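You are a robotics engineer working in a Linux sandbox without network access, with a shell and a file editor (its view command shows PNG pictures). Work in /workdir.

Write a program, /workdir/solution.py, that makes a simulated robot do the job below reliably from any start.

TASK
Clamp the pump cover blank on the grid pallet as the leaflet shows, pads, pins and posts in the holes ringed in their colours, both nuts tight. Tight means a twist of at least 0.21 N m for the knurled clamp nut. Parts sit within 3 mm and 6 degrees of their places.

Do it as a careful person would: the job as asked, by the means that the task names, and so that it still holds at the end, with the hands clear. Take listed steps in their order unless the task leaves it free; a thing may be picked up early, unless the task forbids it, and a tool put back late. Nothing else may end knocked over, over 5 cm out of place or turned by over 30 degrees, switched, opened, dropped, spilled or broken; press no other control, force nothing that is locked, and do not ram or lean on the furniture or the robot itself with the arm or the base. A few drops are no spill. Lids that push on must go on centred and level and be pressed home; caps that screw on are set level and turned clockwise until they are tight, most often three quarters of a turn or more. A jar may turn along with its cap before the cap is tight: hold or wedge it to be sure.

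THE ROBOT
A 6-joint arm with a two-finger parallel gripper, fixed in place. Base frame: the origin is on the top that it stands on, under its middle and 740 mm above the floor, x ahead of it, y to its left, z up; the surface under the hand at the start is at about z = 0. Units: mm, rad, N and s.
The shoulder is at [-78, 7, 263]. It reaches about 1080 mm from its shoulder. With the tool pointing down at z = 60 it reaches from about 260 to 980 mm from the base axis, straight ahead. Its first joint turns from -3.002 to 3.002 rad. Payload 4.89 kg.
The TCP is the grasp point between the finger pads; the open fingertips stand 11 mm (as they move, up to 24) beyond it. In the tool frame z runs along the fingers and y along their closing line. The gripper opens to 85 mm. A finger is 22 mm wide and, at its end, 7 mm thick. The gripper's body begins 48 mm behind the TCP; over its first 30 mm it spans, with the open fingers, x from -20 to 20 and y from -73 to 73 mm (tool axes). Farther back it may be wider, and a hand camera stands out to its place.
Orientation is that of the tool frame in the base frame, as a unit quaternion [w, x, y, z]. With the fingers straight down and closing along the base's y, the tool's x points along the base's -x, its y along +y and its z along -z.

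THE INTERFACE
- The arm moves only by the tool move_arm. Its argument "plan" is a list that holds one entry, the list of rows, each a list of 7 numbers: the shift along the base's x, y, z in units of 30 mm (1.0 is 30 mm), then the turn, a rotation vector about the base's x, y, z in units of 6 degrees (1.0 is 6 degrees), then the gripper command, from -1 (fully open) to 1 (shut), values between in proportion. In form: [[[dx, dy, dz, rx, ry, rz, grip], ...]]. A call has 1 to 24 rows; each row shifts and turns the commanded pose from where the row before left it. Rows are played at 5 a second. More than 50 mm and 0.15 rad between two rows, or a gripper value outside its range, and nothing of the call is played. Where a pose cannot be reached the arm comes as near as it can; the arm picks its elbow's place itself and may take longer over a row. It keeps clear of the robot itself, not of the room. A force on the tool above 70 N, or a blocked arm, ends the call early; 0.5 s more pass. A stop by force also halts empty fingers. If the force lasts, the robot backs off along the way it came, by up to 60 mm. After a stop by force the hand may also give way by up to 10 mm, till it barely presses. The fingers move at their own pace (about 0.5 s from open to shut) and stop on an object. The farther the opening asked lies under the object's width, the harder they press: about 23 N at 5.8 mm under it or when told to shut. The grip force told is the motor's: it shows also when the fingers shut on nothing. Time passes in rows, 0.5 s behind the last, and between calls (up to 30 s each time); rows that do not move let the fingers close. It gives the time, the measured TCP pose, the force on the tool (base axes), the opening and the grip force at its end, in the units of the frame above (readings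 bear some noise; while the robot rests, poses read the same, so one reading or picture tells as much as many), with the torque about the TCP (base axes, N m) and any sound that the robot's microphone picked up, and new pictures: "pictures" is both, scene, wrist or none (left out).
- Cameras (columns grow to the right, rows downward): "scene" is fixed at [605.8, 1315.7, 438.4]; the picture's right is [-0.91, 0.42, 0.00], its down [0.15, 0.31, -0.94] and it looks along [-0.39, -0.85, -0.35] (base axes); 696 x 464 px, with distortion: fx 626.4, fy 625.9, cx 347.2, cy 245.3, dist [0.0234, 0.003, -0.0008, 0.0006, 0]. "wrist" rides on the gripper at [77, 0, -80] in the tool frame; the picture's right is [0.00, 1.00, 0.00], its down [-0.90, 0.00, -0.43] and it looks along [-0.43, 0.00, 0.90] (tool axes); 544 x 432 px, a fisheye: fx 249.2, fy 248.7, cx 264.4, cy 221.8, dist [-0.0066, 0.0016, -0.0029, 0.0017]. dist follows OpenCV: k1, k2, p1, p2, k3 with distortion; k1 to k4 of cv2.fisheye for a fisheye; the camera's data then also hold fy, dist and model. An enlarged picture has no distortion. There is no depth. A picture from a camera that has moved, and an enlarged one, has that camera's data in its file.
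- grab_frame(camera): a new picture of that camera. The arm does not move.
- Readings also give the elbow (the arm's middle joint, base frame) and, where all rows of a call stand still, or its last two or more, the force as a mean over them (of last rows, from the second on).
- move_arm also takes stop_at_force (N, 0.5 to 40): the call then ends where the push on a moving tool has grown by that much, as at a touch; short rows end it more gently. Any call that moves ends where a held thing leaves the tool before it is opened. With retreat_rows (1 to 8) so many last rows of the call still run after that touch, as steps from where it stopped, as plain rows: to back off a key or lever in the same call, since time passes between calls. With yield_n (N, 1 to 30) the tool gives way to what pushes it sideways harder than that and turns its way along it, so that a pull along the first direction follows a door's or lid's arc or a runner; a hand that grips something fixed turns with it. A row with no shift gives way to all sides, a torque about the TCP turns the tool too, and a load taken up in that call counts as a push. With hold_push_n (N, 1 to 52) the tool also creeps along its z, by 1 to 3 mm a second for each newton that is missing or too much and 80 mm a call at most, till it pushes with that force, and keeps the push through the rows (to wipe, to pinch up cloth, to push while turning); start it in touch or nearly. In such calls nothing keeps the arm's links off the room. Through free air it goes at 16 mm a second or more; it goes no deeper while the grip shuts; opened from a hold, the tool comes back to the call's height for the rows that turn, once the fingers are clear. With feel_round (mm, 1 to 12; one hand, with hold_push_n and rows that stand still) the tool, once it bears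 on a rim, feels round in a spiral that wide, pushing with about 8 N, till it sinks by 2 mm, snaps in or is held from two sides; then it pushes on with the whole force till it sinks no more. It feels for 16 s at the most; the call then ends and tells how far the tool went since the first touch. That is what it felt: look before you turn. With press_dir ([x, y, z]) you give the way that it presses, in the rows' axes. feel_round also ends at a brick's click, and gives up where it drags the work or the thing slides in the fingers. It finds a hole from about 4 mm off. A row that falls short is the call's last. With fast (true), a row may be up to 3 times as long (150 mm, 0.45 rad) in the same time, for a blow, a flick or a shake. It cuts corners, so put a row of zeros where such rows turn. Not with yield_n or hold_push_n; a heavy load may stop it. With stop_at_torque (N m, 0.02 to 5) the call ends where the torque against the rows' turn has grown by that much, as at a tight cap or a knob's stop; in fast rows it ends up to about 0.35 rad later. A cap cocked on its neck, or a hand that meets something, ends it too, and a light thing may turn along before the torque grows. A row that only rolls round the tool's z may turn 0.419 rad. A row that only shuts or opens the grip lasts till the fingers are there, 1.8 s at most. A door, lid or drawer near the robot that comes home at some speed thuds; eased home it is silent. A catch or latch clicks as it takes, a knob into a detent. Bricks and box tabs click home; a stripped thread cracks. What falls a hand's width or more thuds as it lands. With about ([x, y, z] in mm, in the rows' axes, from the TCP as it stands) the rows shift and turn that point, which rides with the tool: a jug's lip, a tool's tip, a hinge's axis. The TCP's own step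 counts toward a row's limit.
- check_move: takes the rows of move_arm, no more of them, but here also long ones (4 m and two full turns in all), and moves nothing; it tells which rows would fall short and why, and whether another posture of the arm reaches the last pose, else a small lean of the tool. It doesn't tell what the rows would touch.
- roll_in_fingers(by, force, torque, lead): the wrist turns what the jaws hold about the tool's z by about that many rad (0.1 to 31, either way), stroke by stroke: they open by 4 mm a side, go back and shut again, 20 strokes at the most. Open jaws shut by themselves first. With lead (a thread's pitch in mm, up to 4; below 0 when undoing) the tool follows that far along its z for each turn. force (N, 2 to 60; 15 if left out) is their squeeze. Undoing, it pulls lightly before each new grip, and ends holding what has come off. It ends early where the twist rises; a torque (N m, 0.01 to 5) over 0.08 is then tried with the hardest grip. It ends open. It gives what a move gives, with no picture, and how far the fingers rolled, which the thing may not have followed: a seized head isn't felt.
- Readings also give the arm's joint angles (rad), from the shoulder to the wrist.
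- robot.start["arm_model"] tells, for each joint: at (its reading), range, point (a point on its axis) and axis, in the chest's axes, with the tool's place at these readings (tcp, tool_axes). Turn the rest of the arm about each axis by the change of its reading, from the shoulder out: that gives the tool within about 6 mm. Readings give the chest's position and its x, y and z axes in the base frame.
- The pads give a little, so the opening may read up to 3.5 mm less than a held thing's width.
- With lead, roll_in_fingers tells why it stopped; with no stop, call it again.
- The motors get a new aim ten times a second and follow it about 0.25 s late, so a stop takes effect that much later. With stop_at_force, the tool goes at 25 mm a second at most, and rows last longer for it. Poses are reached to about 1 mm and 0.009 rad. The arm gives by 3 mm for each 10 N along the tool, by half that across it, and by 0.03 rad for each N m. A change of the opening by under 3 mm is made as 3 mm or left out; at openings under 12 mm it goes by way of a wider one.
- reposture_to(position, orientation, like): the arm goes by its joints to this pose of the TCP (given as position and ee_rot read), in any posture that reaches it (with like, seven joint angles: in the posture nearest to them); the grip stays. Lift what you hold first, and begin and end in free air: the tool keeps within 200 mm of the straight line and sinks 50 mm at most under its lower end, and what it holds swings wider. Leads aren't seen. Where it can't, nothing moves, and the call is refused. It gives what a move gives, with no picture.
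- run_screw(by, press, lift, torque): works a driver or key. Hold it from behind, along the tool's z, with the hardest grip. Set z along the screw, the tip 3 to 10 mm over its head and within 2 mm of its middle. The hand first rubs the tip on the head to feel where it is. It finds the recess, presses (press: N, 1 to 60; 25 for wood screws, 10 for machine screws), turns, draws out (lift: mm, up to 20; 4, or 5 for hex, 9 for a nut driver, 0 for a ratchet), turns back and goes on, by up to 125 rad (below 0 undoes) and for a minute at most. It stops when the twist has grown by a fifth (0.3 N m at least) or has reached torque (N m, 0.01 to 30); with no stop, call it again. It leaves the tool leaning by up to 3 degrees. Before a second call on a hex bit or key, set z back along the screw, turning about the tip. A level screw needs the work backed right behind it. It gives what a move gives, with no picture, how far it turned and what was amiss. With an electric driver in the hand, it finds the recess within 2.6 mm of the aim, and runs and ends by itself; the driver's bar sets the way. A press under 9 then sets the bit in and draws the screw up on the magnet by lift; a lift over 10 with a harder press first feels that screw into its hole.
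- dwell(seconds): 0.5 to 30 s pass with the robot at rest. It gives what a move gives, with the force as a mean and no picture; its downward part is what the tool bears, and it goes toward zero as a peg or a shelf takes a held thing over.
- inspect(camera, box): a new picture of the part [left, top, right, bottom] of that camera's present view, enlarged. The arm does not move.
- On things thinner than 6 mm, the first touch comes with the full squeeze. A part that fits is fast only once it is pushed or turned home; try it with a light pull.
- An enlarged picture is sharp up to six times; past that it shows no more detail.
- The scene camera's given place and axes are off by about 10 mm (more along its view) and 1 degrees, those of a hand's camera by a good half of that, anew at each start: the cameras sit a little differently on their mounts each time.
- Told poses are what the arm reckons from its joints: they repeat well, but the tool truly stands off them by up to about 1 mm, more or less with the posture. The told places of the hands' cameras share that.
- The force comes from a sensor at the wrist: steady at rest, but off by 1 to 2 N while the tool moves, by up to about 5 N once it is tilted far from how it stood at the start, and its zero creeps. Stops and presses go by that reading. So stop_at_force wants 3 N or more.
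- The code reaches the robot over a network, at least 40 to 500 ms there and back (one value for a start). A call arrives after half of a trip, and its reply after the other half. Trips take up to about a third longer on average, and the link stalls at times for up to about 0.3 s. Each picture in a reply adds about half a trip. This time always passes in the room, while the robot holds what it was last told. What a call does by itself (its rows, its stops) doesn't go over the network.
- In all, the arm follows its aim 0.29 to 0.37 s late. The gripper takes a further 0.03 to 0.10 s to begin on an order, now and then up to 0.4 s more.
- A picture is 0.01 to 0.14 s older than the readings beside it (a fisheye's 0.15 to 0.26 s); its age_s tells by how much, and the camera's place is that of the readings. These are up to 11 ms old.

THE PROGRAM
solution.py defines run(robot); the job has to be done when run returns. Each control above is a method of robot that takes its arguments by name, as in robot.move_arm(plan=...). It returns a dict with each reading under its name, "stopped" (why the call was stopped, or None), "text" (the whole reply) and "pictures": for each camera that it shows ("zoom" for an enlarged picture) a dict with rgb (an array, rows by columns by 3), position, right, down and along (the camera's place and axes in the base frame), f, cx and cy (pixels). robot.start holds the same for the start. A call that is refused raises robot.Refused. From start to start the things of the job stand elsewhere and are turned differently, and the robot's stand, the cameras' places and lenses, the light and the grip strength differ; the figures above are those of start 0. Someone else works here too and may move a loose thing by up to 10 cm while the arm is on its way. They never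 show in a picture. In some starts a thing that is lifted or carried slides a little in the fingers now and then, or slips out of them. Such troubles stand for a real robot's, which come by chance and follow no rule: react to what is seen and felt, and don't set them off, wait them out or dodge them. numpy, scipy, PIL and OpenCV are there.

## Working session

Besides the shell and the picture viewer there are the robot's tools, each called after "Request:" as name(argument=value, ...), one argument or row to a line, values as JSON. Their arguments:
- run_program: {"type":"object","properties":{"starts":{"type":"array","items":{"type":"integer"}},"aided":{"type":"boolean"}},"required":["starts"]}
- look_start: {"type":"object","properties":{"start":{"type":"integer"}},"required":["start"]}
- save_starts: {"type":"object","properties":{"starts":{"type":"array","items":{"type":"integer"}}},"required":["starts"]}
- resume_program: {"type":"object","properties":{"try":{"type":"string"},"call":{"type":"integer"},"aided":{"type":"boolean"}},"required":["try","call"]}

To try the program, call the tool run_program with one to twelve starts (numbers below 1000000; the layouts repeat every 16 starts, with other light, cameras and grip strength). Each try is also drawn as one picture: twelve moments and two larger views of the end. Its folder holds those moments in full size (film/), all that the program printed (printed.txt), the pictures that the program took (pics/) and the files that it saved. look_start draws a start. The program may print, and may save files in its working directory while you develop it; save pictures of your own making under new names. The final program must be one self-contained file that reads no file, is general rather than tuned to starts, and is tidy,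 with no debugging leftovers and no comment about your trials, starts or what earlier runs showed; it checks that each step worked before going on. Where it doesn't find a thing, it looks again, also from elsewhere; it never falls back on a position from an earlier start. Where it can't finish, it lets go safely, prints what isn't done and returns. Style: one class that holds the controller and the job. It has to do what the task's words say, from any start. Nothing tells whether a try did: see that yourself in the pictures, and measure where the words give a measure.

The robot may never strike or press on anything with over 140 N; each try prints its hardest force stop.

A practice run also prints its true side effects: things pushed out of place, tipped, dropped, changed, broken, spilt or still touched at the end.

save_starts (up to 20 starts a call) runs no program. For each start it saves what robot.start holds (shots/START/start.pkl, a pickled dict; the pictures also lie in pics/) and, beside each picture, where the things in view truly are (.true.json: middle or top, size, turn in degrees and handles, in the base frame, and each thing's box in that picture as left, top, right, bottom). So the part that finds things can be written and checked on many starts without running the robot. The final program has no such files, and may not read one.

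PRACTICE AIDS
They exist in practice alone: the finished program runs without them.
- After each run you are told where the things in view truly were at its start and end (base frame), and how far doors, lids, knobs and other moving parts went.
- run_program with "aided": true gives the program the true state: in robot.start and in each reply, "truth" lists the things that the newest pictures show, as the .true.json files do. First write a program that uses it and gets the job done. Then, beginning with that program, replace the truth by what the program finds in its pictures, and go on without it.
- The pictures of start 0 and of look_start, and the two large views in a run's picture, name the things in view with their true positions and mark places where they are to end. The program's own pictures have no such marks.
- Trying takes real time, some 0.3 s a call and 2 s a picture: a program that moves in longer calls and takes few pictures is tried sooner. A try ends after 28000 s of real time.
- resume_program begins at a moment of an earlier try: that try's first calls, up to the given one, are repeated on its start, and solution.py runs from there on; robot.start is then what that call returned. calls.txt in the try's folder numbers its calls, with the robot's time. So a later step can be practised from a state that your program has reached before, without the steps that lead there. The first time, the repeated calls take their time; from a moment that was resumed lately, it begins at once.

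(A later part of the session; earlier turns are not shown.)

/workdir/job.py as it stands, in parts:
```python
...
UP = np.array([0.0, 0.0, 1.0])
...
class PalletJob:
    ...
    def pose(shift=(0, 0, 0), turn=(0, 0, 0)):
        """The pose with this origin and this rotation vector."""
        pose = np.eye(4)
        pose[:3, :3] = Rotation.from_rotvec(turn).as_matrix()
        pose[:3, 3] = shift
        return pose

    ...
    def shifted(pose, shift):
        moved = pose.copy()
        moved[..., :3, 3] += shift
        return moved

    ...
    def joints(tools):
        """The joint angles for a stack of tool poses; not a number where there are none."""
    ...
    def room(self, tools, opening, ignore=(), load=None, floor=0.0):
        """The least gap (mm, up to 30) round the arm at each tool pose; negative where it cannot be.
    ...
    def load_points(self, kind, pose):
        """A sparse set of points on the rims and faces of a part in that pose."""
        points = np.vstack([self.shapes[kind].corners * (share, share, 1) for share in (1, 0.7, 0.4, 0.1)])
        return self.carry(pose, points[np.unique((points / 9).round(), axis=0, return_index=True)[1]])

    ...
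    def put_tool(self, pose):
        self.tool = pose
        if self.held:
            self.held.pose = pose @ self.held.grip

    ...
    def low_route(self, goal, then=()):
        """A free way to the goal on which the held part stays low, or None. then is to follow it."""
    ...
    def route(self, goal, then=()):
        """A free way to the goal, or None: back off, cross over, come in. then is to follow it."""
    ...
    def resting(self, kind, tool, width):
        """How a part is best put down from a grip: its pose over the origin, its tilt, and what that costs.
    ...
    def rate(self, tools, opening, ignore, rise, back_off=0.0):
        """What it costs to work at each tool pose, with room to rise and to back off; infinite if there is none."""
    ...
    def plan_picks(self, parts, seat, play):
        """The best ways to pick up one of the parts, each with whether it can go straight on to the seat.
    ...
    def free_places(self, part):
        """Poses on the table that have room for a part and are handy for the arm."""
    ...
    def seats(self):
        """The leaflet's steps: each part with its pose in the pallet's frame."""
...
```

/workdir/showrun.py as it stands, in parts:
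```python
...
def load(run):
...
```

```bash
cd /workdir && cat src/70_job.py src/99_tail.py src/30_camera.py; cat under_solution.py; cat showrun.py
```

```text
    # ------------------------------------------------------------------ the job

    def seats(self):
        """The leaflet's steps: each part with its pose in the pallet's frame."""
        steps = []
        for kind, part in PARTS.items():
            places = {"blank": [(0, 0, 0)], "arm": [(STUDS[0] - 6, 0, 0), (STUDS[1] + 6, 0, np.pi)]}.get(kind)
            if kind in PEGS:
                places = [(i * PITCH, j * PITCH, 0) for i, j in RINGS[kind]]
            for x, y, turn in places or [(x, 0, 0) for x in STUDS]:
                steps.append((kind, self.pose((x, y, part.seat), turn * UP)))
        return steps

    def survey(self):
        """Finds the pallet, the leaflet and the parts; it begins afresh if the pallet cannot be measured."""
        for _ in range(3):
            try:
                self.find_pallet()
                views = self.view_leaflet()
                self.spot_leaflet(views)
                self.measure_pallet()
                self.spot_leaflet(views)
                break
            except self.mishaps as trouble:
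                print(f"Setback in the survey: {trouble}.")
                self.things = [thing for thing in self.things if thing is not self.pallet]
                self.camera_fix, self.joint_errors = np.eye(4), np.zeros(6)
        else:
            raise RuntimeError("the pallet could not be measured")
        for slant in 0, 0.4:
            self.search(THINGS, self.pallet.pose[:3, 3], slant=slant)

    def fetch(self, kind, seat):
        """Takes up a part, by way of the table where the first grip will not do for its seat."""
        for _ in range(5):
            if self.pick(kind, seat):
                return self.held
            self.set_aside()
        raise RuntimeError(f"no grip on the {kind} suits its seat")

    def mount(self, kind, seat):
        """Puts a part in its seat and checks that it is there; a nut is also turned tight."""
        on_stud = [thing for thing in self.things if thing.kind == kind == "nut" and self.over(thing, seat) < 4]
        if on_stud:
            part = on_stud[0]
            self.retighten(part)
        else:
            part = self.fetch(kind, seat)
            self.lower_onto(seat)
            if kind == "nut":
                self.screw_on()
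            self.let_go(UP)
        if not self.shows_in(part, seat):
            self.forget(part)
            raise RuntimeError(f"the {kind} does not show in its seat")
        part.seat, part.views = seat, []

    def over(self, part, seat):
        """How far aside from a seat a part is."""
        return np.linalg.norm((part.pose - self.pallet.pose @ seat)[:2, 3])

    def recover(self, kind, seat):
        """After a mishap: puts down what is still held, frees the hand, and finds what has gone astray."""
        self.put_down()
        centre = self.middle(self.lost or self.pallet) * (1, 1, 0)
        if self.lost and self.missing([kind]) and self.distance(self.pallet, centre[None])[0] < 25:
            self.examine_seat(kind, seat, centre)
        self.find_again(centre)
        self.lost = None

    def take_step(self, kind, seat):
        """Gets one part into its seat, trying afresh after each mishap."""
        for thing in self.things:
            if thing.seat is seat:
                thing.seat = None
        for attempt in range(12):
            try:
                if attempt:
                    self.recover(kind, seat)
                if not any(thing.seat is seat for thing in self.things):
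                    self.mount(kind, seat)
                return
            except self.mishaps as trouble:
                print(f"Setback with the {kind}: {trouble}.")
        raise RuntimeError(f"the {kind} could not be mounted")

    def withdraw(self):
        """Puts down what is still held and takes the hand clear."""
        try:
            self.put_down()
            self.travel([self.shifted(self.tool, rise * UP) for rise in (120, 60)]
                        + [self.tool @ self.pose(-100 * UP)])
        except self.mishaps as trouble:
            print(f"The hand stays where it is: {trouble}.")

    def run(self):
        """Takes the leaflet's steps, then tries both nuts once more, since each clamp may have eased the other."""
        steps = self.seats()
        steps += steps[-2:]
        try:
            self.survey()
            while steps:
                self.take_step(*steps[0])
                steps.pop(0)
            print("The blank is clamped and both nuts are tight.")
        except self.mishaps as trouble:
            undone = [kind for kind, _ in steps[:-2]] + ["the last tightening of the nuts"]
            print(f"Stopped: {trouble}. Not done: {', '.join(undone)}.")
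        self.withdraw()


def run(robot):
    PalletJob(robot).run()
    # ------------------------------------------------------------------ taking pictures

    @staticmethod
    def squared(pose):
        """The nearest pose with truly square axes."""
        u, _, v = np.linalg.svd(pose[:3, :3])
        return np.vstack([np.c_[u @ v, pose[:3, 3]], [0, 0, 0, 1]])

    def make_view(self, picture):
        """A picture with its camera's data, as log brightness and two log colour ratios.

        The camera's told place is steadier than a reading, so the tool's pose is taken from it.
        """
        told = self.squared(np.array([picture[key] for key in ("right", "down", "along", "position")]).T)
        self.mounts.append(np.linalg.inv(self.measured) @ told)
        self.camera_mount = self.squared(np.mean(self.mounts, axis=0))
        logs = np.log(cv2.GaussianBlur(picture["rgb"].astype(np.float32), (0, 0), 0.8) + 12)
        image = np.dstack([logs.mean(2), logs[..., 0] - logs[..., 1], logs[..., 1] - logs[..., 2]])
        view = Record(image=image, lens=picture, told=told, mount=self.camera_mount, opening=self.reading["width"])
        self.place_view(view)
        self.put_tool(view.tool)
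        return view

    def place_view(self, view):
        """Works out where the tool and the camera truly stood for a view."""
        view.tool = self.true_pose(view.told @ np.linalg.inv(view.mount))
        view.camera = view.tool @ view.mount @ self.camera_fix

    def project(self, view, points):
        """The pixels at which points appear in a view."""
        local = self.carry(np.linalg.inv(view.camera), points)
        lens = view.lens
        if lens.get("model") == "fisheye":
            aside = np.hypot(local[..., :1], local[..., 1:2]).clip(1e-9)
            angle = np.arctan2(aside, local[..., 2:]).clip(max=1.4)
            scale = angle * np.polyval([*lens["dist"][3::-1], 1], angle ** 2) / aside
        else:
            scale = 1 / local[..., 2:].clip(1e-3)
        return local[..., :2] * scale * [lens["f"], lens.get("fy", lens["f"])] + [lens["cx"], lens["cy"]]

    def hand_solids(self, opening):
        tip, half = self.fingertip(opening), opening / 2
        solids = [self.block((-25, 25), (-half - 30, half + 30), (-200, -45), spacing=50)]
        for side in -1, 1:
            solids.append(self.block((-11, 11), sorted((side * half, side * (half + 12))), (-60, tip), spacing=9))
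            solids.append(self.block((-20, 20), sorted((side * (half + 2), side * (half + 30))), (-60, tip - 38),
                                     spacing=20))
        return solids

    def visible(self, view, points, ignore=()):
        """Which points lie in the picture with neither the hand nor a known thing in front of them."""
        pixels, eye = self.project(view, points), view.camera[:3, 3]
        shown = ((pixels > 4) & (pixels < np.array(view.image.shape[1::-1]) - 5)).all(1)
        screens = [(view.tool, self.hand_solids(view.opening), 0)]
        screens += [(thing.pose, self.shapes[thing.kind].solids, self.shapes[thing.kind].blur)
                    for thing in self.things if not any(thing is other for other in ignore)]
        for pose, solids, blur in screens:
            inverse = np.linalg.inv(pose)
            shown[shown] = ~self.hidden(solids, self.carry(inverse, points[shown]), self.carry(inverse, eye), blur)
        return shown

    def wide_view(self):
        return self.make_view(self.robot.grab_frame(camera="wrist")["pictures"]["wrist"])

    def close_view(self, point, radius):
        """An enlarged picture of what lies within radius of a point."""
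        lens = self.robot.start["pictures"]["wrist"]
        whole = Record(camera=self.tool @ self.camera_mount @ self.camera_fix, lens=lens)
        size = np.array(lens["rgb"].shape[1::-1])
        half = lens["f"] * np.arctan(radius / np.linalg.norm(point - whole.camera[:3, 3]))
        half = int(np.clip(half, 46, 150))
        left, top = (self.project(whole, point) - half).clip(0, size - 2 * half).astype(int).tolist()
        box = [left, top, left + 2 * half, top + 2 * half]
        return self.make_view(self.robot.inspect(camera="wrist", box=box)["pictures"]["zoom"])

    def look_at(self, point, distance, radius, slant=0.0, bearing=None, yaw=None, ray=(-0.1, 0, 1)):
        """Brings the camera to that distance from a point and takes a close view of it.

        It looks as nearly as it can at the given slant from straight down, toward the given bearing,
        and with the tool at the given yaw. ray is the line of sight in the tool's axes.
        """
        yaws = np.arange(12) * np.pi / 6
        leans = [(0.0, 0.0)] + list(product((0.2, 0.4, 0.6, 0.8, 1.1), yaws))
        tools, costs = [], []
        for lean, toward in leans:
            tilt = self.pose(turn=lean * np.array([np.sin(toward), -np.cos(toward), 0]))
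            cost = 10 * abs(lean - slant) + (0 if bearing is None else 4 * (1 - np.cos(toward - bearing)))
            for spin in yaws:
                tools.append(tilt @ self.hand_down((0, 0, 0), spin))
                costs.append(cost + (0 if yaw is None else 6 * (1 - np.cos(spin - yaw))))
        tools = np.array(tools)
        sight = self.camera_mount[:3, 3] + distance * np.divide(ray, np.linalg.norm(ray))
        tools[:, :3, 3] = point - tools[:, :3, :3] @ sight
        eyes = (tools @ self.camera_mount)[:, :3, 3]
        usable = self.room(tools, self.reading["width"], floor=FLOOR) > 15
        for thing in self.things:
            if thing.kind in ("stand", "leaflet"):
                inverse = np.linalg.inv(thing.pose)
                solids = self.shapes[thing.kind].solids
                usable &= ~self.hidden(solids, self.carry(inverse, eyes), self.carry(inverse, point))
        order = np.argsort(costs + 0.5 * self.effort(tools))
        self.travel(tools[order[usable[order]]])
        return self.close_view(point, radius)

import sys
sys.path.insert(0,'/workdir')
import tracer, numpy as np, job
from job import UP
CASES={1:('arm',(74,-269),(62,-209)),2:('arm',(166,-122),(130,-47)),3:('arm',(108,-244),(87,-180)),10:('arm',(168,-70),(129,-125)),
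 12:('blank',(195,-220),(150,-170)),13:('arm',(83,-263),(49,-200)),14:('blank',(219,-192),(150,-160)),11:('nut',(133,-269),(135,-205))}
def run(robot):
    t=tracer.Traced(robot)
    def f():
        t.survey(); kind,a,b=CASES[tracer.startno()%16]
        if kind!='blank':
            x=[x for x in t.things if x.kind=='blank'][0]
            if np.linalg.norm(x.pose[:2,3]-b)<260: t.things=[y for y in t.things]; t.pick('blank',t.seats()[5][1]); t.set_aside()
        part=min((x for x in t.things if x.kind==kind),key=lambda x:np.linalg.norm(x.pose[:2,3]-a))
        old=part.pose; s=np.r_[b-old[:2,3],0]; part.pose=t.shifted(old,s); ways=t.plan_drags(part); part.pose=old
        tools=[t.shifted(w,-s) for w,_ in ways]; tools=[w for w in tools if t.room_along(w[None],s[None],0,[part])[0]>0]
        t.say('sabotage',len(ways),len(tools)); t.set_opening(0)
        tool=tools[t.travel([t.shifted(w,25*UP) for w in tools])]
        t.move(t.shifted(tool,5*UP),step=15); push=8+t.reading['contact_force'][2]; t.touch(t.shifted(tool,-8*UP),5)
        rows=t.rows([t.shifted(t.tool,s)],1.6)
        t.play([t.row()]*4+rows,hold_push_n=push,press_dir=[0,0,-1])
        r=t.shifted(t.tool,6*UP); t.move(r,r@t.pose(-70*UP),step=15)
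        t.robot.grab_frame(camera='wrist'); t.say('PUSHED',[(x['centre'],x['yaw']) for x in t.robot.truth if tracer.NAMES.get(x['name'])==kind])
        seat=[s for k,s in t.seats() if k==kind][0]
        for x in t.things:
            if x.kind==kind and x is not part: x.seat=np.eye(4); x.seat=np.linalg.inv(t.pallet.pose)@x.pose
        for attempt in range(6):
            try:
                if attempt: t.recover(kind,seat)
                t.fetch(kind,seat); t.say('GOT IT'); t.set_aside(); return
            except t.mishaps as e: print('setback',repr(e))
    t.go(f)
import sys; from dev import *
from showlog import draw, sheet
def told(p): return job.PalletJob.squared(np.array([p[k] for k in ('right','down','along','position')]).T)
def load(run):
    import glob
    d=glob.glob(f'/workdir/runs/{run}')[0]; log=pickle.load(open(d+'/log.pkl','rb')); j=job.PalletJob(Stub(0))
    j.mounts=[np.linalg.inv(e.get('measured',e['tool']))@told(e['pic']) for e in log]*3
    def at(i):
        j.held=None; j.measured=log[i].get('measured',log[i]['tool'])
        e=log[i]; j.tool=e['tool']; j.reading=dict(width=e['opening']); j.camera_fix=e['fix']; j.joint_errors=e.get('dq',np.zeros(6)); v=j.make_view(e['pic']); v.truth=e['truth']
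        j.things=[j.thing(k,p) for k,p,_,_ in e['things']]; j.held=None
        for t,x in zip(j.things,e['things']):
            if t.kind=='pallet': j.pallet=t
            if x[3]: j.held=t
        for t,x in zip(j.things,e['things']):
            if x[2]: t.seat=np.linalg.inv(j.pallet.pose)@t.pose
        return v
    return j,at,log
if __name__=='__main__':
    j,at,log=load(sys.argv[1]); ims=[]
    for i in eval(sys.argv[2]):
        v=at(i); im=draw(j,v,[t for t in j.things if t.kind not in('stand','leaflet') and (len(sys.argv)<4 or t.kind in sys.argv[3])]); cv2.putText(im,str(i),(5,25),0,0.8,(0,255,255),2); ims.append(im)
    sheet(ims,cols=min(3,len(ims)),size=500)
```

```bash
cd /workdir && tail -70 runs/040_start62/trace.txt | cut -c1-200; echo; tail -50 runs/040_start50/trace.txt | cut -c1-200
```

```text
[ 120    321s  360r] recover blank 
[ 120    321s  360r]   find_again 
[ 120    321s  360r]     search    
[ 123    325s  369r]       add blank [ 197.19 -159.14   16.94] tilt 0 m0.00 pic31 err [ 0.19 -0.14 -0.06] tilt 0
[ 123    325s  371r]     search_under_plate  
[ 123    325s  371r]     search    
[ 123    325s  371r]     search_under_plate  
[ 123    325s  371r]     search    
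[ 123    325s  371r]     search_under_plate  
[ 128    342s  380r] again blank pic32 tilt 0 err [ 0.81 -0.28 -0.19] tilt 0
[ 130    348s  383r] touch False left [0. 0. 0.] F [-0.8, -0.2, -0.4] w 52.8 
[ 131    350s  384r] shut w 38.4 lean 20.0 at [ 205.44 -164.11   41.29] griplean 20.0
[ 132    351s  385r] GOT IT
[ 132    351s  385r] set_aside
[ 132    351s  385r]   !! set_aside RuntimeError('no free way leads there')
[ 132    351s  385r] recover blank 
[ 133    352s  387r]   set_aside
[ 133    352s  387r]     !! set_aside RuntimeError('no free way leads there')
[ 134    357s  391r]   touch True left [-0.6   0.4   9.48] F [-0.4, -0.2, -4.0] w 38.4 
[ 137    362s  393r]   find_again 
[ 137    362s  393r]     search    
[ 140    366s  401r]       add blank [ 196.93 -158.96   16.94] tilt 0 m0.00 pic33 err [-0.07 -0.96 -0.06] tilt 0
[ 140    366s  404r]     search_under_plate  
[ 140    366s  404r]     search    
[ 140    366s  404r]     search_under_plate  
[ 140    366s  404r]     search    
[ 140    366s  404r]     search_under_plate  
[ 145    382s  412r] again blank pic34 tilt 0 err [ 0.64 -0.91 -0.11] tilt 0
[ 147    388s  415r] touch False left [0. 0. 0.] F [-0.9, 0.0, -0.6] w 52.5 
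[ 148    390s  417r] shut w 38.4 lean 20.0 at [ 204.84 -164.71   41.29] griplean 20.0
[ 149    391s  418r] GOT IT
[ 149    391s  418r] set_aside
[ 149    391s  418r]   !! set_aside RuntimeError('no free way leads there')
[ 149    391s  418r] recover blank 
[ 150    393s  419r]   set_aside
[ 150    393s  419r]     !! set_aside RuntimeError('no free way leads there')
[ 151    397s  422r]   touch True left [0.   0.7  9.55] F [-1.0, 0.1, -3.5] w 38.4 
[ 154    402s  424r]   find_again 
[ 154    402s  424r]     search    
[ 157    406s  432r]       add blank [ 196.86 -159.08   16.94] tilt 0 m0.00 pic35 err [-0.14 -0.08 -0.06] tilt 0
[ 157    406s  434r]     search_under_plate  
[ 157    406s  434r]     search    
[ 157    406s  434r]     search_under_plate  
[ 157    406s  434r]     search    
[ 157    406s  434r]     search_under_plate  
[ 162    422s  443r] again blank pic36 tilt 0 err [ 0.76 -0.21 -0.18] tilt 0
[ 164    428s  446r] touch False left [0. 0. 0.] F [-1.0, 0.2, -0.8] w 52.5 
[ 165    430s  448r] shut w 38.4 lean 20.0 at [ 204.94 -164.71   41.29] griplean 20.0
[ 166    431s  449r] GOT IT
[ 166    431s  449r] set_aside
[ 166    431s  449r]   !! set_aside RuntimeError('no free way leads there')
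[ 166    431s  449r] recover blank 
[ 167    433s  451r]   set_aside
[ 167    433s  451r]     !! set_aside RuntimeError('no free way leads there')
[ 168    437s  455r]   touch True left [-0.5   0.6   9.68] F [-0.7, -0.3, -3.6] w 38.4 
[ 171    442s  457r]   find_again 
[ 171    442s  457r]     search    
[ 174    446s  466r]       add blank [ 196.7  -159.24   16.95] tilt 0 m0.00 pic37 err [ 0.7  -0.24 -0.05] tilt 0
[ 174    446s  468r]     search_under_plate  
[ 174    446s  468r]     search    
[ 174    446s  468r]     search_under_plate  
[ 174    446s  468r]     search    
[ 174    446s  468r]     search_under_plate  
[ 179    462s  476r] again blank pic38 tilt 0 err [ 1.25 -0.43 -0.17] tilt 0
[ 181    468s  478r] touch False left [0. 0. 0.] F [-0.9, -0.3, -0.7] w 52.5 
[ 182    470s  480r] shut w 38.7 lean 20.0 at [ 204.64 -163.71   41.19] griplean 20.0
[ 183    471s  480r] GOT IT
[ 183    471s  480r] set_aside
[ 183    471s  480r]   !! set_aside RuntimeError('no free way leads there')
[ 183    471s  480r] end

[ 152    409s  437r] recover arm 
[ 152    409s  437r]   find_again 
[ 152    409s  437r]     search    
[ 161    436s  473r]     search_under_plate  
[ 185    495s  520r]     examine arm 
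[ 194    510s  551r]       add arm [138.27 -52.78  22.11] tilt 80 m0.64 pic49 err [ 6.27  3.22 14.11] tilt 0
[ 194    510s  551r]     search    
[ 194    510s  551r]     search_under_plate  
[ 194    510s  551r]     search    
[ 194    510s  551r]     search_under_plate  
[ 194    510s  552r] drag_clear arm
[ 195    535s  562r]   !! drag_clear RuntimeError('no free way leads there')
[ 195    535s  562r] recover arm 
[ 195    535s  562r]   find_again 
[ 195    535s  562r]     search    
[ 204    562s  596r]     search_under_plate  
[ 227    617s  641r]     examine arm 
[ 236    632s  672r]       add arm [138.71 -49.46  23.72] tilt 80 m0.62 pic62 err [ 6.71  6.54 15.72] tilt 0
[ 236    632s  672r]     search    
[ 236    632s  672r]     search_under_plate  
[ 236    632s  672r]     search    
[ 236    632s  672r]     search_under_plate  
[ 236    632s  673r] drag_clear arm
[ 237    657s  682r]   !! drag_clear RuntimeError('no free way leads there')
[ 237    657s  682r] recover arm 
[ 237    657s  682r]   find_again 
[ 237    657s  682r]     search    
[ 243    671s  705r]     search_under_plate  
[ 266    727s  749r]     examine arm 
[ 275    742s  782r]     examine arm 
[ 284    775s  819r]       add arm [140.36 -34.49  39.75] tilt 73 m0.63 pic77 err [ 8.36 21.51 31.75] tilt 0
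[ 284    775s  819r]     search    
[ 284    775s  819r]     search_under_plate  
[ 284    775s  819r]     search    
[ 284    775s  819r]     search_under_plate  
[ 284    775s  820r] drag_clear arm
[ 285    801s  828r]   !! drag_clear RuntimeError('no free way leads there')
[ 285    801s  828r] recover arm 
[ 285    801s  828r]   find_again 
[ 285    801s  828r]     search    
[ 291    816s  850r]     search_under_plate  
[ 310    860s  885r]     examine arm 
[ 320    876s  916r]       add arm [135.26 -55.88  10.24] tilt 88 m0.59 pic88 err [3.26 0.12 2.24] tilt 0
[ 320    876s  916r]     search    
[ 320    876s  916r]     search_under_plate  
[ 320    876s  916r]     search    
[ 320    876s  916r]     search_under_plate  
[ 320    876s  917r] drag_clear arm
[ 321    901s  927r]   !! drag_clear RuntimeError('no free way leads there')
[ 321    901s  927r] end
```

```bash
cd /workdir && cat > t_62.py <<'EOF'
from showrun import *
from job import UP
j,at,log=load('040_start62')
v=at(32)
for t in j.things: print(t.kind, t.pose[:3,3].round(0), t.seat is not None)
part=[t for t in j.things if t.kind=='blank'][0]
seat=j.seats()[5][1]
plans=j.plan_picks([part],seat,12)
for p in plans[:4]: print(p.cost,p.direct,(part.pose@p.tool)[:3,3], j.joints((part.pose@p.tool)[None]))
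plan=plans[0]
j.held=part; part.grip=np.linalg.inv(plan.hold); part.width=plan.width; j.reading=dict(width=38.4)
j.put_tool(j.shifted(part.pose@plan.tool,12*UP))
load_=j.load_points(part.kind,part.grip)
print('room here',j.room(j.tool[None],38.4,load=load_), j.room(j.tool[None],38.4))
for r in (0,10,20,30,60): print(r, j.room(j.shifted(j.tool,r*UP)[None],38.4,load=load_))
rest,places=j.resting(part.kind,np.linalg.inv(part.grip),part.width),j.free_places(part)
print(rest.tilt,len(places))
tools=places@rest.pose@np.linalg.inv(part.grip)
costs=j.rate(tools,part.width+8,[part],70,70)
print(np.isfinite(costs).sum())
order=np.argsort(costs)[:5]
j.accepted=lambda p: True
for i in order:
    g=j.shifted(tools[i],26*UP); print(g[:3,3].round(), j.joints(g[None]).round(2), j.low_route(g) is not None, j.route(g) is not None)
print(j.joints(j.tool[None]))
EOF
python3 t_62.py
```

```text
stand [0. 0. 0.] False
pallet [ 451. -225.    0.] False
leaflet [ 488. -545.   -0.] False
arm [ 237. -299.    0.] False
washer [ 538. -344.   -0.] False
washer [ 390. -357.   -0.] False
pad [466. -72.  -0.] False
pad [ 478. -132.   -0.] False
post [ 595. -304.   -0.] False
post [ 604. -123.   -0.] False
pin [ 570. -398.   -0.] False
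arm [   7. -281.   -0.] False
nut [ 131. -346.    0.] False
nut [ 224. -422.   -0.] False
holder [ 711. -250.    0.] False
pad [ 833. -176.   -0.] False
pin [ 753. -105.   -0.] False
blank [ 197. -159.   -0.] False
2.9975234666426442 True [ 204.41942337 -163.58805892   41.18658844] [[-1.23170524  0.20581669  2.72014031  2.64933634  1.78801222 -0.64923097]]
3.0007595655212995 True [ 205.32552931 -161.56564745   41.18652514] [[-1.16692364  0.22172349  2.7455639   2.73789562  1.83750014 -0.84569588]]
3.6282408970326747 True [ 203.02075364 -165.30704092   41.18664211] [[-1.3058926   0.19299691  2.70775698  2.58950662  1.73349512 -0.46639199]]
3.745436519670778 True [ 205.32552931 -161.56564745   41.18652514] [[-1.16692364  0.22172349  2.7455639   2.73789562  1.83750014  2.29589677]]
room here [17.58495683] [17.58495683]
0 [17.58495683]
10 [16.23984933]
20 [6.25614614]
30 [-3.67584934]
60 [-8.82147919]
0 0
0
[[-1.23170524  0.13947312  2.71330639  2.57615885  1.78801222 -0.64923097]]
```

```bash
cd /workdir && head -60 runs/040_start50/trace.txt | tail -38 | cut -c1-200; cat src/50_detect.py
```

```text
[ 103    280s  326r] again blank pic30 tilt 0 err [ 0.22  0.5  -0.15] tilt 0
[ 105    286s  330r] touch False left [0. 0. 0.] F [0.9, -0.6, -0.5] w 52.1 
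[ 106    288s  331r] shut w 38.4 lean 20.0 at [277.14 -93.38  42.09] griplean 20.0
[ 107    289s  333r] set_aside
[ 110    295s  340r]   grip [0. 0. 0.] [0. 0. 0.] err [-0.38  0.04  0.84] tilt 0
[ 112    300s  343r]   touch True left [-0.66 -0.51 10.89] F [1.2, -0.4, -3.1] w 38.4 e
[ 115    304s  348r] sabotage 24 24
[ 120    316s  354r] touch True left [-0.26  0.34  7.75] F [2.9, -2.0, -1.1] w 0.0 e
[ 125    332s  371r] PUSHED [([304.0, -316.0, 8.0], -159.0), ([130.0, -56.0, 8.0], -83.0)]
[ 130    340s  379r] !! look_again RuntimeError('the arm is no longer where it was')
[ 130    340s  379r] recover arm 
[ 130    340s  379r]   find_again 
[ 130    340s  379r]     search    
[ 139    367s  411r]     search_under_plate  
[ 143    381s  420r]       add arm [128.61 -56.32   7.97] tilt 0 m0.00 pic36 err [-1.39 -0.32 -0.03] tilt 0
[ 143    381s  420r]     search    
[ 143    381s  420r]     search_under_plate  
[ 143    381s  420r]     search    
[ 143    381s  420r]     search_under_plate  
[ 143    381s  421r] drag_clear arm
[ 149    398s  430r]   touch True left [ 0.95 -0.04  7.45] F [2.3, -1.8, -0.7] w 0.0 e
[ 152    409s  437r] !! pick RuntimeError('the arm had to be dragged clear')
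[ 152    409s  437r] recover arm 
[ 152    409s  437r]   find_again 
[ 152    409s  437r]     search    
[ 161    436s  473r]     search_under_plate  
[ 185    495s  520r]     examine arm 
[ 194    510s  551r]       add arm [138.27 -52.78  22.11] tilt 80 m0.64 pic49 err [ 6.27  3.22 14.11] tilt 0
[ 194    510s  551r]     search    
[ 194    510s  551r]     search_under_plate  
[ 194    510s  551r]     search    
[ 194    510s  551r]     search_under_plate  
[ 194    510s  552r] drag_clear arm
[ 195    535s  562r]   !! drag_clear RuntimeError('no free way leads there')
[ 195    535s  562r] recover arm 
[ 195    535s  562r]   find_again 
[ 195    535s  562r]     search    
[ 204    562s  596r]     search_under_plate  
    # ------------------------------------------------------------------ finding things

    def sample(self, view, points):
        """What a view shows at a grid of points; not a number outside the picture."""
        pixels = self.project(view, points).astype(np.float32)
        return cv2.remap(view.image, pixels, None, cv2.INTER_LINEAR, borderValue=(np.nan,) * 3)

    @staticmethod
    def level_grid(centre, count, cell, height):
        """count by count points round centre at that height."""
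        xs, ys = (middle + (np.arange(count) - (count - 1) / 2) * cell for middle in centre[:2])
        return np.dstack([*np.meshgrid(xs, ys), np.full((count, count), height)])

    def edge_map(self, view, centre, count, cell, height):
        """How clearly edges run which way (as doubled angles), on such a grid."""
        fine = 2 if cell * view.lens["f"] > 1.5 * view.camera[2, 3] else 1
        level = self.sample(view, self.level_grid(centre, count * fine, cell / fine, height))
        dy, dx = np.nan_to_num(np.gradient(level, cell / fine, axis=(0, 1)))
        tensor = np.dstack([(dx * dx - dy * dy).sum(2), (2 * dx * dy).sum(2), (dx * dx + dy * dy).sum(2)])
        tensor = cv2.GaussianBlur(cv2.resize(tensor, (count, count), interpolation=cv2.INTER_AREA), (0, 0), 0.5)
        return (tensor[..., :2] / (tensor[..., 2:] + 0.035 ** 2)).astype(np.float32)

    def propose(self, view, kind, centre, radius, lift=0.0, turns=None):
        """The likeliest poses of an upright thing within radius of centre, with their scores, best first."""
        shape = self.shapes[kind]
        cell = 1.0 if shape.size < 30 else 2.0 if shape.size < 100 else 3.0
        if turns is None:
            turns = [0] if kind in ROUND else np.linspace(0, 2 * np.pi, int(1.4 * shape.size), endpoint=False)
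        points, tangents, _ = self.contour(kind, np.eye(4), 1e4 * UP + 1)
        level = abs(points[:, 2] - shape.face) < 0.5
        places, ways = points[level, :2] @ [1, 1j] / cell, np.angle(tangents[level, :2] @ [1, 1j])
        half, count = int(abs(places).max()) + 2, int(radius / cell)
        field = self.edge_map(view, centre, 2 * (count + half) + 1, cell, lift + shape.face)
        best, best_turn = np.zeros((2, 2 * count + 1, 2 * count + 1), np.float32)
        for turn in turns:
            spots, normals = places * np.exp(1j * turn) + half * (1 + 1j), -np.exp(2j * (ways + turn))
            pattern = np.zeros((2 * half + 1, 2 * half + 1, 2), np.float32)
            cells = spots.imag.round().astype(int), spots.real.round().astype(int)
            np.add.at(pattern, cells, np.c_[normals.real, normals.imag] / len(spots))
            score = cv2.matchTemplate(field, pattern, cv2.TM_CCORR)
            best_turn[score > best] = turn
            best = np.maximum(best, score)
        peaks = np.argwhere((best > 0.3) & (best == cv2.dilate(best, np.ones((11, 11), np.uint8))))
        return [(best[y, x], self.pose((*centre[:2] + cell * (np.array([x, y]) - count), lift), best_turn[y, x] * UP))
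                for y, x in sorted(peaks, key=lambda peak: -best[tuple(peak)])]

    def refind_pallet(self, view, radius, lifts=(0,), spread=RESTING):
        """Moves the pallet to the place within radius where the view shows it; False if there is none."""
        pallet, known = self.pallet, self.pallet.pose
        turns = np.arctan2(known[1, 0], known[0, 0]) + np.arange(-radius // 5, radius // 5 + 1) / 70
        guesses = [guess for lift in lifts for guess in self.propose(view, "pallet", known[:3, 3], radius, lift, turns)]
        best, place = 0.55, known
        for _, guess in sorted(guesses, key=lambda guess: -guess[0])[:3]:
            self.put_pallet(guess)
            match = self.fit(pallet, [view], spread, reaches=(3, 3, 2, 2, 1.5, 1, 0.7))
            if match > best:
                best, place = match, pallet.pose
        self.put_pallet(place)
        return place is not known

    def put_pallet(self, pose):
        """Notes the pallet's pose; the parts that are home go with it."""
        self.pallet.pose = pose
        for thing in self.things:
            if thing.seat is not None:
                thing.pose = pose @ thing.seat

    @staticmethod
    def coloured(kind, tints):
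        """Which tints (taken against the table's) have the hue of this kind of part."""
        colour = (tints[..., 1] + 1j * tints[..., 2] + TABLE_COLOUR) * np.exp(-1j * HUES[kind])
        return (abs(colour) > 0.3) & (abs(np.angle(colour)) < 0.6)

    def has_its_colour(self, view, thing):
        """Whether a part has the colour of its kind; what glare has bleached counts for nothing."""
        inside = np.zeros(view.image.shape[:2], np.uint8)
        for solid in self.shapes[thing.kind].solids:
            pixels = self.project(view, self.carry(thing.pose, solid.corners))
            cv2.fillConvexPoly(inside, cv2.convexHull(pixels.clip(-999, 1999).round().astype(np.int32)), 1)
        around = cv2.dilate(inside, np.ones((61, 61), np.uint8)) > inside
        if not around.any():
            return False
        tints = view.image[cv2.erode(inside, None) > 0] - np.median(view.image[around], axis=0)
        if thing.kind not in HUES:
            return all(self.coloured(kind, tints).sum() <= 0.5 * len(tints) for kind in PEGS)
        own = self.coloured(thing.kind, tints)
        return own.sum() + 0.03 * len(own) >= 0.25 * (own | (tints[:, 0] < 0.5)).sum()

    def sunk(self, thing, other):
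        """Whether a good part of a thing would be inside another; a peg's ends may be in a large thing's holes."""
        solids = self.shapes[thing.kind].solids[:None if other.kind in ROUND and thing.kind in ROUND else 1]
        cores = (0.8 * solid.corners + 0.2 * solid.corners.mean(0) for solid in solids)
        return any((self.distance(other, self.carry(thing.pose, core)) < 0).mean() > 0.15 for core in cores)

    def could_lie(self, part):
        """Whether a part could truly be where it is taken to be: resting on something and inside nothing."""
        points = self.load_points(part.kind, part.pose)
        props = [thing for thing in self.things if thing.kind != "leaflet" and self.distance(thing, points).min() < 6]
        rests = -3 < self.lowest(part) < (np.inf if props else 8)
        return rests and not any(self.sunk(part, other) for other in self.things)

    def doubts(self, thing):
        """How often such a thing has been refuted at its place."""
        return sum(old.kind == thing.kind and np.linalg.norm(old.middle - self.middle(thing)) < 6
                   for old in self.refuted)

    @staticmethod
    def may_oust(kind, other):
        """Whether another thing is a small loose one, which may be no more than a hole in a thing of this kind."""
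        return kind not in ROUND and other.kind in ROUND and other.seat is None

    def add(self, thing):
        """Takes a thing into the list unless it would be inside a known one that it may not oust."""
        def apart(other):
            return not self.sunk(thing, other) and not self.sunk(other, thing)

        if all(apart(other) or self.may_oust(thing.kind, other) for other in self.things):
            self.things = [*filter(apart, self.things), thing]

    def scan(self, view, centre, radius):
        """Adds the things that a view shows upright on the table within radius of centre."""
        found = []
        home = [thing.kind for thing in self.things if thing.seat is not None]
        for kind in (kind for kind in THINGS if home.count(kind) < THINGS[kind]):
            guesses = [(score, self.thing(kind, pose)) for score, pose in self.propose(view, kind, centre, radius)
                       if score > 0.5]
            middles = np.reshape([self.middle(thing) for _, thing in guesses], (-1, 3))
            small = [other for other in self.things if self.may_oust(kind, other)]
            for (score, thing), shown in zip(guesses, self.visible(view, middles, small)):
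                if shown and self.has_its_colour(view, thing):
                    match = self.fit(thing, [view], RESTING, reaches=(2.5, 2, 1.2, 0.8))
                    if match > 0.45 and score + match > 1.25:
                        found.append((match + score / 2 + (self.shapes[kind].size > 30), thing))
        for _, thing in sorted(found, key=lambda entry: -entry[0]):
            if not self.doubts(thing) and self.match(thing, [view]) > 0.45:
                self.add(thing)

    def review(self, view):
        """Strikes from the list the loose parts whose places a view shows to be empty."""
        for part in self.things:
            edges = part.kind in PARTS and part.seat is None and self.edges(view, part, 1.0)
            if edges and edges.share > 0.8:
                known = part.pose
                if self.fit(part, [view], (1.5, 1.5, 0.5, 0.005, 0.005, 0.03)) < 0.35:
                    self.things = [thing for thing in self.things if thing is not part]
                part.pose = known

    def patches(self, view, centre, radius):
        """The kinds and middles of patches in a part's colour and size that no known thing accounts for."""
        points = self.level_grid(centre, radius + 1, 2.0, 4.0)
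        plain = [thing for thing in self.things if thing.kind not in (*HUES, "leaflet", "stand")]
        shown = self.visible(view, points.reshape(-1, 3), plain).reshape(points.shape[:2])
        tints, found = self.sample(view, points), []
        for kind in HUES if shown.any() else ():
            mask = (self.coloured(kind, tints - np.median(tints[shown], axis=0)) & shown).astype(np.uint8)
            for operation, size in (cv2.MORPH_CLOSE, 3), (cv2.MORPH_OPEN, 5):
                mask = cv2.morphologyEx(mask, operation, cv2.getStructuringElement(cv2.MORPH_ELLIPSE, (size, size)))
            count, labels = cv2.connectedComponents(mask)
            spots = (points[labels == label] for label in range(1, count))
            found += [(kind, patch.mean(0)) for patch in spots if 30 < len(patch) < 600]
        return found

    @staticmethod
    def attitudes(kind):
        """Rotation vectors for the ways in which a part may come to lie, but for those that look alike."""
        if kind in ROUND:
            angles = [(heading, pitch, 0) for pitch in range(0, 181, 15)
                      for heading in np.linspace(0, 360, 1 + round(23 * np.sin(np.radians(pitch))), endpoint=False)]
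        elif kind == "arm":
            angles = list(product(np.arange(0, 360, 7.5), range(0, 61, 15), range(0, 180, 45)))
        else:
            angles = list(product(range(0, 360, 6), range(0, 76, 15), (0, 15, 30)))
        return Rotation.from_euler("ZYX", angles, degrees=True).as_rotvec()

    def unexplained(self, view):
        """A view with the edges of all known things blanked out."""
        image = view.image.copy()
        for thing in self.things:
            points = self.contour(thing.kind, thing.pose, view.camera[:3, 3])[0]
            for pixel in self.project(view, points[self.visible(view, points, [thing])]):
                cv2.circle(image, pixel.round().astype(int).tolist(), 3, (np.nan,) * 3, -1)
        return Record(**{**vars(view), "image": image})

    def guess_poses(self, kind, views, point):
        """For each attitude, the pose near a point in which a part's contour suits the views best; best first."""
        shape, count = self.shapes[kind], 128
        cell, heights = 2.0 if shape.size > 50 else 1.5, np.arange(5, 100, 5.0)
        fields = [fft2([self.edge_map(view, point, count, cell, z).view(np.complex64)[..., 0] for z in heights])
                  for view in map(self.unexplained, views)]
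        centre, guesses = np.r_[point[:2], 30], []
        for turn in self.attitudes(kind):
            pose, spectra = self.pose(centre, turn) @ self.pose(-shape.middle), 0
            for view, field in zip(views, fields):
                eye = view.camera[:3, 3]
                points, tangents, _ = self.contour(kind, pose, eye)
                rays = np.array([points, points + 0.1 * tangents]) - eye
                spots, beside = (eye - centre + rays * (centre[2] - eye[2]) / rays[..., 2:]) @ [1, 1j, 0] / cell
                pattern = np.zeros((count, count), np.complex64)
                cells = spots.imag.round().astype(int) % count, spots.real.round().astype(int) % count
                np.add.at(pattern, cells, -np.exp(2j * np.angle(beside - spots)) / len(spots))
                spectra = spectra + field * fft2(pattern).conj()
            low = np.searchsorted(heights, centre[2] - self.lowest(self.thing(kind, pose)) - 3)
            scores = ifft2(spectra[low:]).real
            z, y, x = np.unravel_index(scores.argmax(), scores.shape)
            shift = *cell * (np.array([x, y]) - (count - 1) / 2), heights[low + z] - centre[2]
            guesses.append((scores.max(), self.shifted(pose, shift)))
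        return [pose for _, pose in sorted(guesses, key=lambda guess: -guess[0])]

    def settle(self, part):
        """Squares up a part that lies nearly flat or on its side; on the table, one view will then do for it."""
        shape = self.shapes[part.kind]
        if part.kind in ("arm", "washer") and part.pose[2, 2] < 0:
            part.pose = part.pose @ self.pose(shape.middle, (np.pi, 0, 0)) @ self.pose(-shape.middle)
        up = part.pose[2, :3]
        square = up * (1, 1, 0) if part.kind in ROUND and abs(up[2]) < 0.7 else up * (abs(up) == abs(up).max())
        turn = np.cross(square / np.linalg.norm(square), up)
        if np.linalg.norm(turn) < (0.1 if part.kind in ROUND else 0.04):
            part.pose = part.pose @ self.pose(shape.middle, turn) @ self.pose(-shape.middle)
            foot = min(self.lowest(part), part.pose[2, 3])
            if foot < 3:
                part.pose, part.views = self.shifted(part.pose, -foot * UP), []

    def examine(self, kind, point, likely=()):
        """Looks from three sides for a part that lies anyhow near a point, or in one of the likely poses."""
        point = np.r_[point[:2], 25.0]
        views = [self.look_at(point, 250, 100)]
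        for bearing in self.bearing(point) + np.array([2.2, -2.2]):
            views.append(self.look_at(point, 250, 100, slant=0.4, bearing=bearing))
        self.locate(kind, views, [*likely, *self.guess_poses(kind, views, point)[:40]])

    def locate(self, kind, views, guesses):
        """Adds the part that accounts for most edges in the views, if it matches them and could truly be there."""
        part, found = self.thing(kind, None, views), []

        def try_out(pose):
            part.pose = pose
            match = self.fit(part, views, FREE, reaches=(4, 3, 3, 2, 1.5, 1, 0.7))
            if match < 0.25 or self.doubts(part) > 1 or not self.could_lie(part):
                return
            seen = [edges for edges in (self.edges(view, part, 1.0) for view in views) if edges]
            if sum(edges.share for edges in seen) > 1 and any(self.has_its_colour(view, part) for view in views):
                merit = (match - 0.4) * sum(len(edges.points) for edges in seen)
                found.append(Record(pose=part.pose, match=match, merit=merit))

        for pose in guesses:
            try_out(pose)
        for count in 3, 1:
            for entry in sorted(found, key=lambda entry: -entry.match)[:count]:
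                for pose in self.look_alikes(self.thing(kind, entry.pose)):
                    try_out(pose)
        best = max(found, key=lambda entry: entry.merit, default=None)
        if best and best.match > 0.55:
            part.pose = best.pose
            self.settle(part)
            self.add(part)

    def spot_pallet(self, view):
        """Looks for the pallet in a wide view, either way round."""
        centre = view.tool[:3, 3]
        found = []
        for _, guess in self.propose(view, "pallet", centre, 450)[:3]:
            for turn in 0, np.pi:
                pallet = self.thing("pallet", guess @ self.pose(turn=turn * UP))
                match = self.fit(pallet, [view], (10, 10, 8, 1e-4, 1e-4, 0.2), reaches=(6, 4, 4, 3, 2, 2))
                found.append((match, pallet))
        match, pallet = max(found, key=lambda entry: entry[0], default=(0, None))
        return pallet if match > 0.5 else None

    def spot_leaflet(self, views):
        """Notes the leaflet, whose board stands behind the pallet, where wide views show it best."""
        corners = np.array([(-210, -96.5, 0), (210, -96.5, 0), (210, 38.5, 265), (-210, 38.5, 265)])
        sides = np.roll(corners, -1, axis=0) - corners
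        points = (corners + sides * np.linspace(0.03, 0.97, 12)[:, None, None]).reshape(-1, 3)
        inward = np.tile(np.roll(sides / np.linalg.norm(sides, axis=1, keepdims=True), -1, axis=0), (12, 1))
        flat = self.shifted(self.pallet.pose, -self.pallet.pose[2, 3] * UP)
        best = np.array([0.0, 330.0, 0.0])
        for spans, counts, depth in ((220, 130, 0.35), (37, 33, 21), 8), ((14, 10, 0.04), (9, 11, 9), 3):
            places = best + np.array(list(product(*(np.linspace(-a, a, n) for a, n in zip(spans, counts)))))
            poses = np.tile(np.eye(4), (len(places), 1, 1))
            poses[:, :3, :3] = Rotation.from_rotvec(places[:, 2:] * UP).as_matrix()
            poses[:, :2, 3] = places[:, :2]
            scores = 0
            for view in views:
                self.place_view(view)
                inner, outer = (self.sample(view, self.carry(flat @ poses, points + side * depth * inward))
                                for side in (1, -1))
                scores += np.nan_to_num(np.tanh(3 * (inner - outer)[..., 0])).mean(1)
            best = places[scores.argmax()]
        pose = flat @ poses[scores.argmax()] @ self.pose(turn=np.pi / 2 * UP) @ self.pose(turn=(np.pi / 2, 0, 0))
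        if scores.max() > 0.25 * len(views):
            self.things = [thing for thing in self.things if thing.kind != "leaflet"] + [self.thing("leaflet", pose)]

    @staticmethod
    def bearing(point):
        """The direction in which a point lies from the shoulder."""
        return np.arctan2(point[1] - SHOULDER[1], point[0] - SHOULDER[0])

    def find_pallet(self):
        """Looks over the table from high up, further and further round, till the pallet shows."""
        self.move(self.shifted(self.tool, max(0.0, 340 - self.tool[2, 3]) * UP))
        ahead = self.bearing(self.tool[:3, 3])
        for swing in 0, 0.3, -0.3, 0.6, -0.6:
            bearing = np.clip(ahead + swing, -1.4, 1.8)
            self.travel([self.hand_down(SHOULDER + (450 * np.cos(bearing), 450 * np.sin(bearing), 120), bearing)])
            self.pallet = self.spot_pallet(self.wide_view())
            if self.pallet:
                self.things.append(self.pallet)
                return
        raise RuntimeError("the pallet is not to be seen")

    def view_leaflet(self):
        """Takes wide views of the room behind the pallet."""
        views = []
        for along, turn in (0, 0), (60, 0.4), (-60, -0.4):
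            self.travel([self.pallet.pose @ self.hand_down((along, back, 470), turn + spin - np.pi / 2)
                         for back in (150, 100) for spin in (0, 0.3, -0.3)])
            views.append(self.wide_view())
        return views

    def measure_pallet(self):
        """Views the pallet from all round, which fixes both its place and the camera's."""
        deck = self.carry(self.pallet.pose, DECK * UP)
        bearing = self.bearing(deck)
        views = [self.look_at(deck, distance, 135, slant, bearing + aside, bearing + turn, (*ray, 1))
                 for distance, slant, aside, turn, ray in PALLET_VIEWS]
        self.calibrate(views, lifts=range(-20, 21, 4))
        self.calibrate(views)

    def table_spots(self, spacing):
        """A grid of spots round the pallet at which a part can lie."""
        grid = product(np.arange(-560, 561, spacing), np.arange(-280, 361, spacing), [8.0])
        spots = self.carry(self.pallet.pose, np.array(list(grid)))
        reach = np.linalg.norm((spots - SHOULDER)[:, :2], axis=1)
        usable = (reach > 120) & (reach < 930)
        for thing in self.things:
            if thing.kind in ("stand", "leaflet"):
                usable &= (self.distance(thing, spots) > 10) & (self.distance(thing, spots + (0, 0, 70)) > -30)
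        return spots[usable]

    def missing(self, wanted):
        """The kinds of which fewer things are known than there must be."""
        return [kind for kind in wanted if sum(thing.kind == kind for thing in self.things) < THINGS[kind]]

    def search(self, wanted, centre, reach=np.inf, slant=0.0):
        """Searches the table outward from centre till all things of the wanted kinds are known."""
        spots, ring = self.table_spots(40), 35 * np.array([(1, 0, 0), (0, 1, 0), (-1, 0, 0), (0, -1, 0)])
        unseen, examined = spots[np.linalg.norm(spots - centre, axis=1) < reach], {kind: [] for kind in HUES}
        while self.missing(wanted) and len(unseen) > 3:
            urgency = np.exp(-np.linalg.norm(unseen - centre, axis=1) / 250)
            target = spots[((np.linalg.norm(spots[:, None] - unseen, axis=2) < 150) @ urgency).argmax()]
            seen = np.linalg.norm(unseen - target, axis=1) < 150
            try:
                view = self.look_at(target, 400, 200, slant)
                seen |= np.all([self.visible(view, unseen + aside) for aside in ring], axis=0)
                if self.lost:
                    self.review(view)
                self.scan(view, target, 240)
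                for kind, point in self.patches(view, target, 220):
                    if kind in self.missing(wanted) and all(np.linalg.norm(point - old) > 15 for old in examined[kind]):
                        examined[kind].append(point)
                        self.examine(kind, point)
            except RuntimeError as trouble:
                print(f"Cannot look at {target[:2].round()}: {trouble}.")
            unseen = unseen[~seen]

    def search_under_plate(self, centre, reach):
        """Looks at a slant under the rim of the robot's plate, where no view from above reaches."""
        plate = self.shapes["stand"].solids[0]
        away = np.linalg.norm(plate.points - centre[:2], axis=1)
        for i in np.argsort(away):
            spot, inward = np.r_[plate.points[i] - 25 * plate.normals[i], 8], -plate.normals[i]
            if self.missing(PARTS) and away[i] < reach and spot[0] > -50:
                try:
                    self.scan(self.look_at(spot, 260, 110, 1.1, np.arctan2(inward[1], inward[0])), spot, 110)
                except RuntimeError as trouble:
                    print(f"Cannot look at {spot[:2].round()}: {trouble}.")

    def find_again(self, centre):
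        """Looks for the parts that have gone astray: ever further round, first from high up and then closely.

        The last round looks at a slant, and gives what a close view has refuted another chance.
        """
        spots = self.table_spots(80)
        spots = spots[np.argsort(np.linalg.norm(spots - centre, axis=1))]
        for reach, slant, close in (220, 0, spots[:9]), (np.inf, 0, spots[9:30]), (np.inf, 0.4, []):
            if slant and self.missing(PARTS):
                self.refuted = []
            self.search(PARTS, centre, reach, slant)
            self.search_under_plate(centre, reach)
            for spot in close:
                try:
                    for kind in self.missing(PARTS):
                        self.examine(kind, spot)
                except RuntimeError as trouble:
                    print(f"Cannot look at {spot[:2].round()}: {trouble}.")
```

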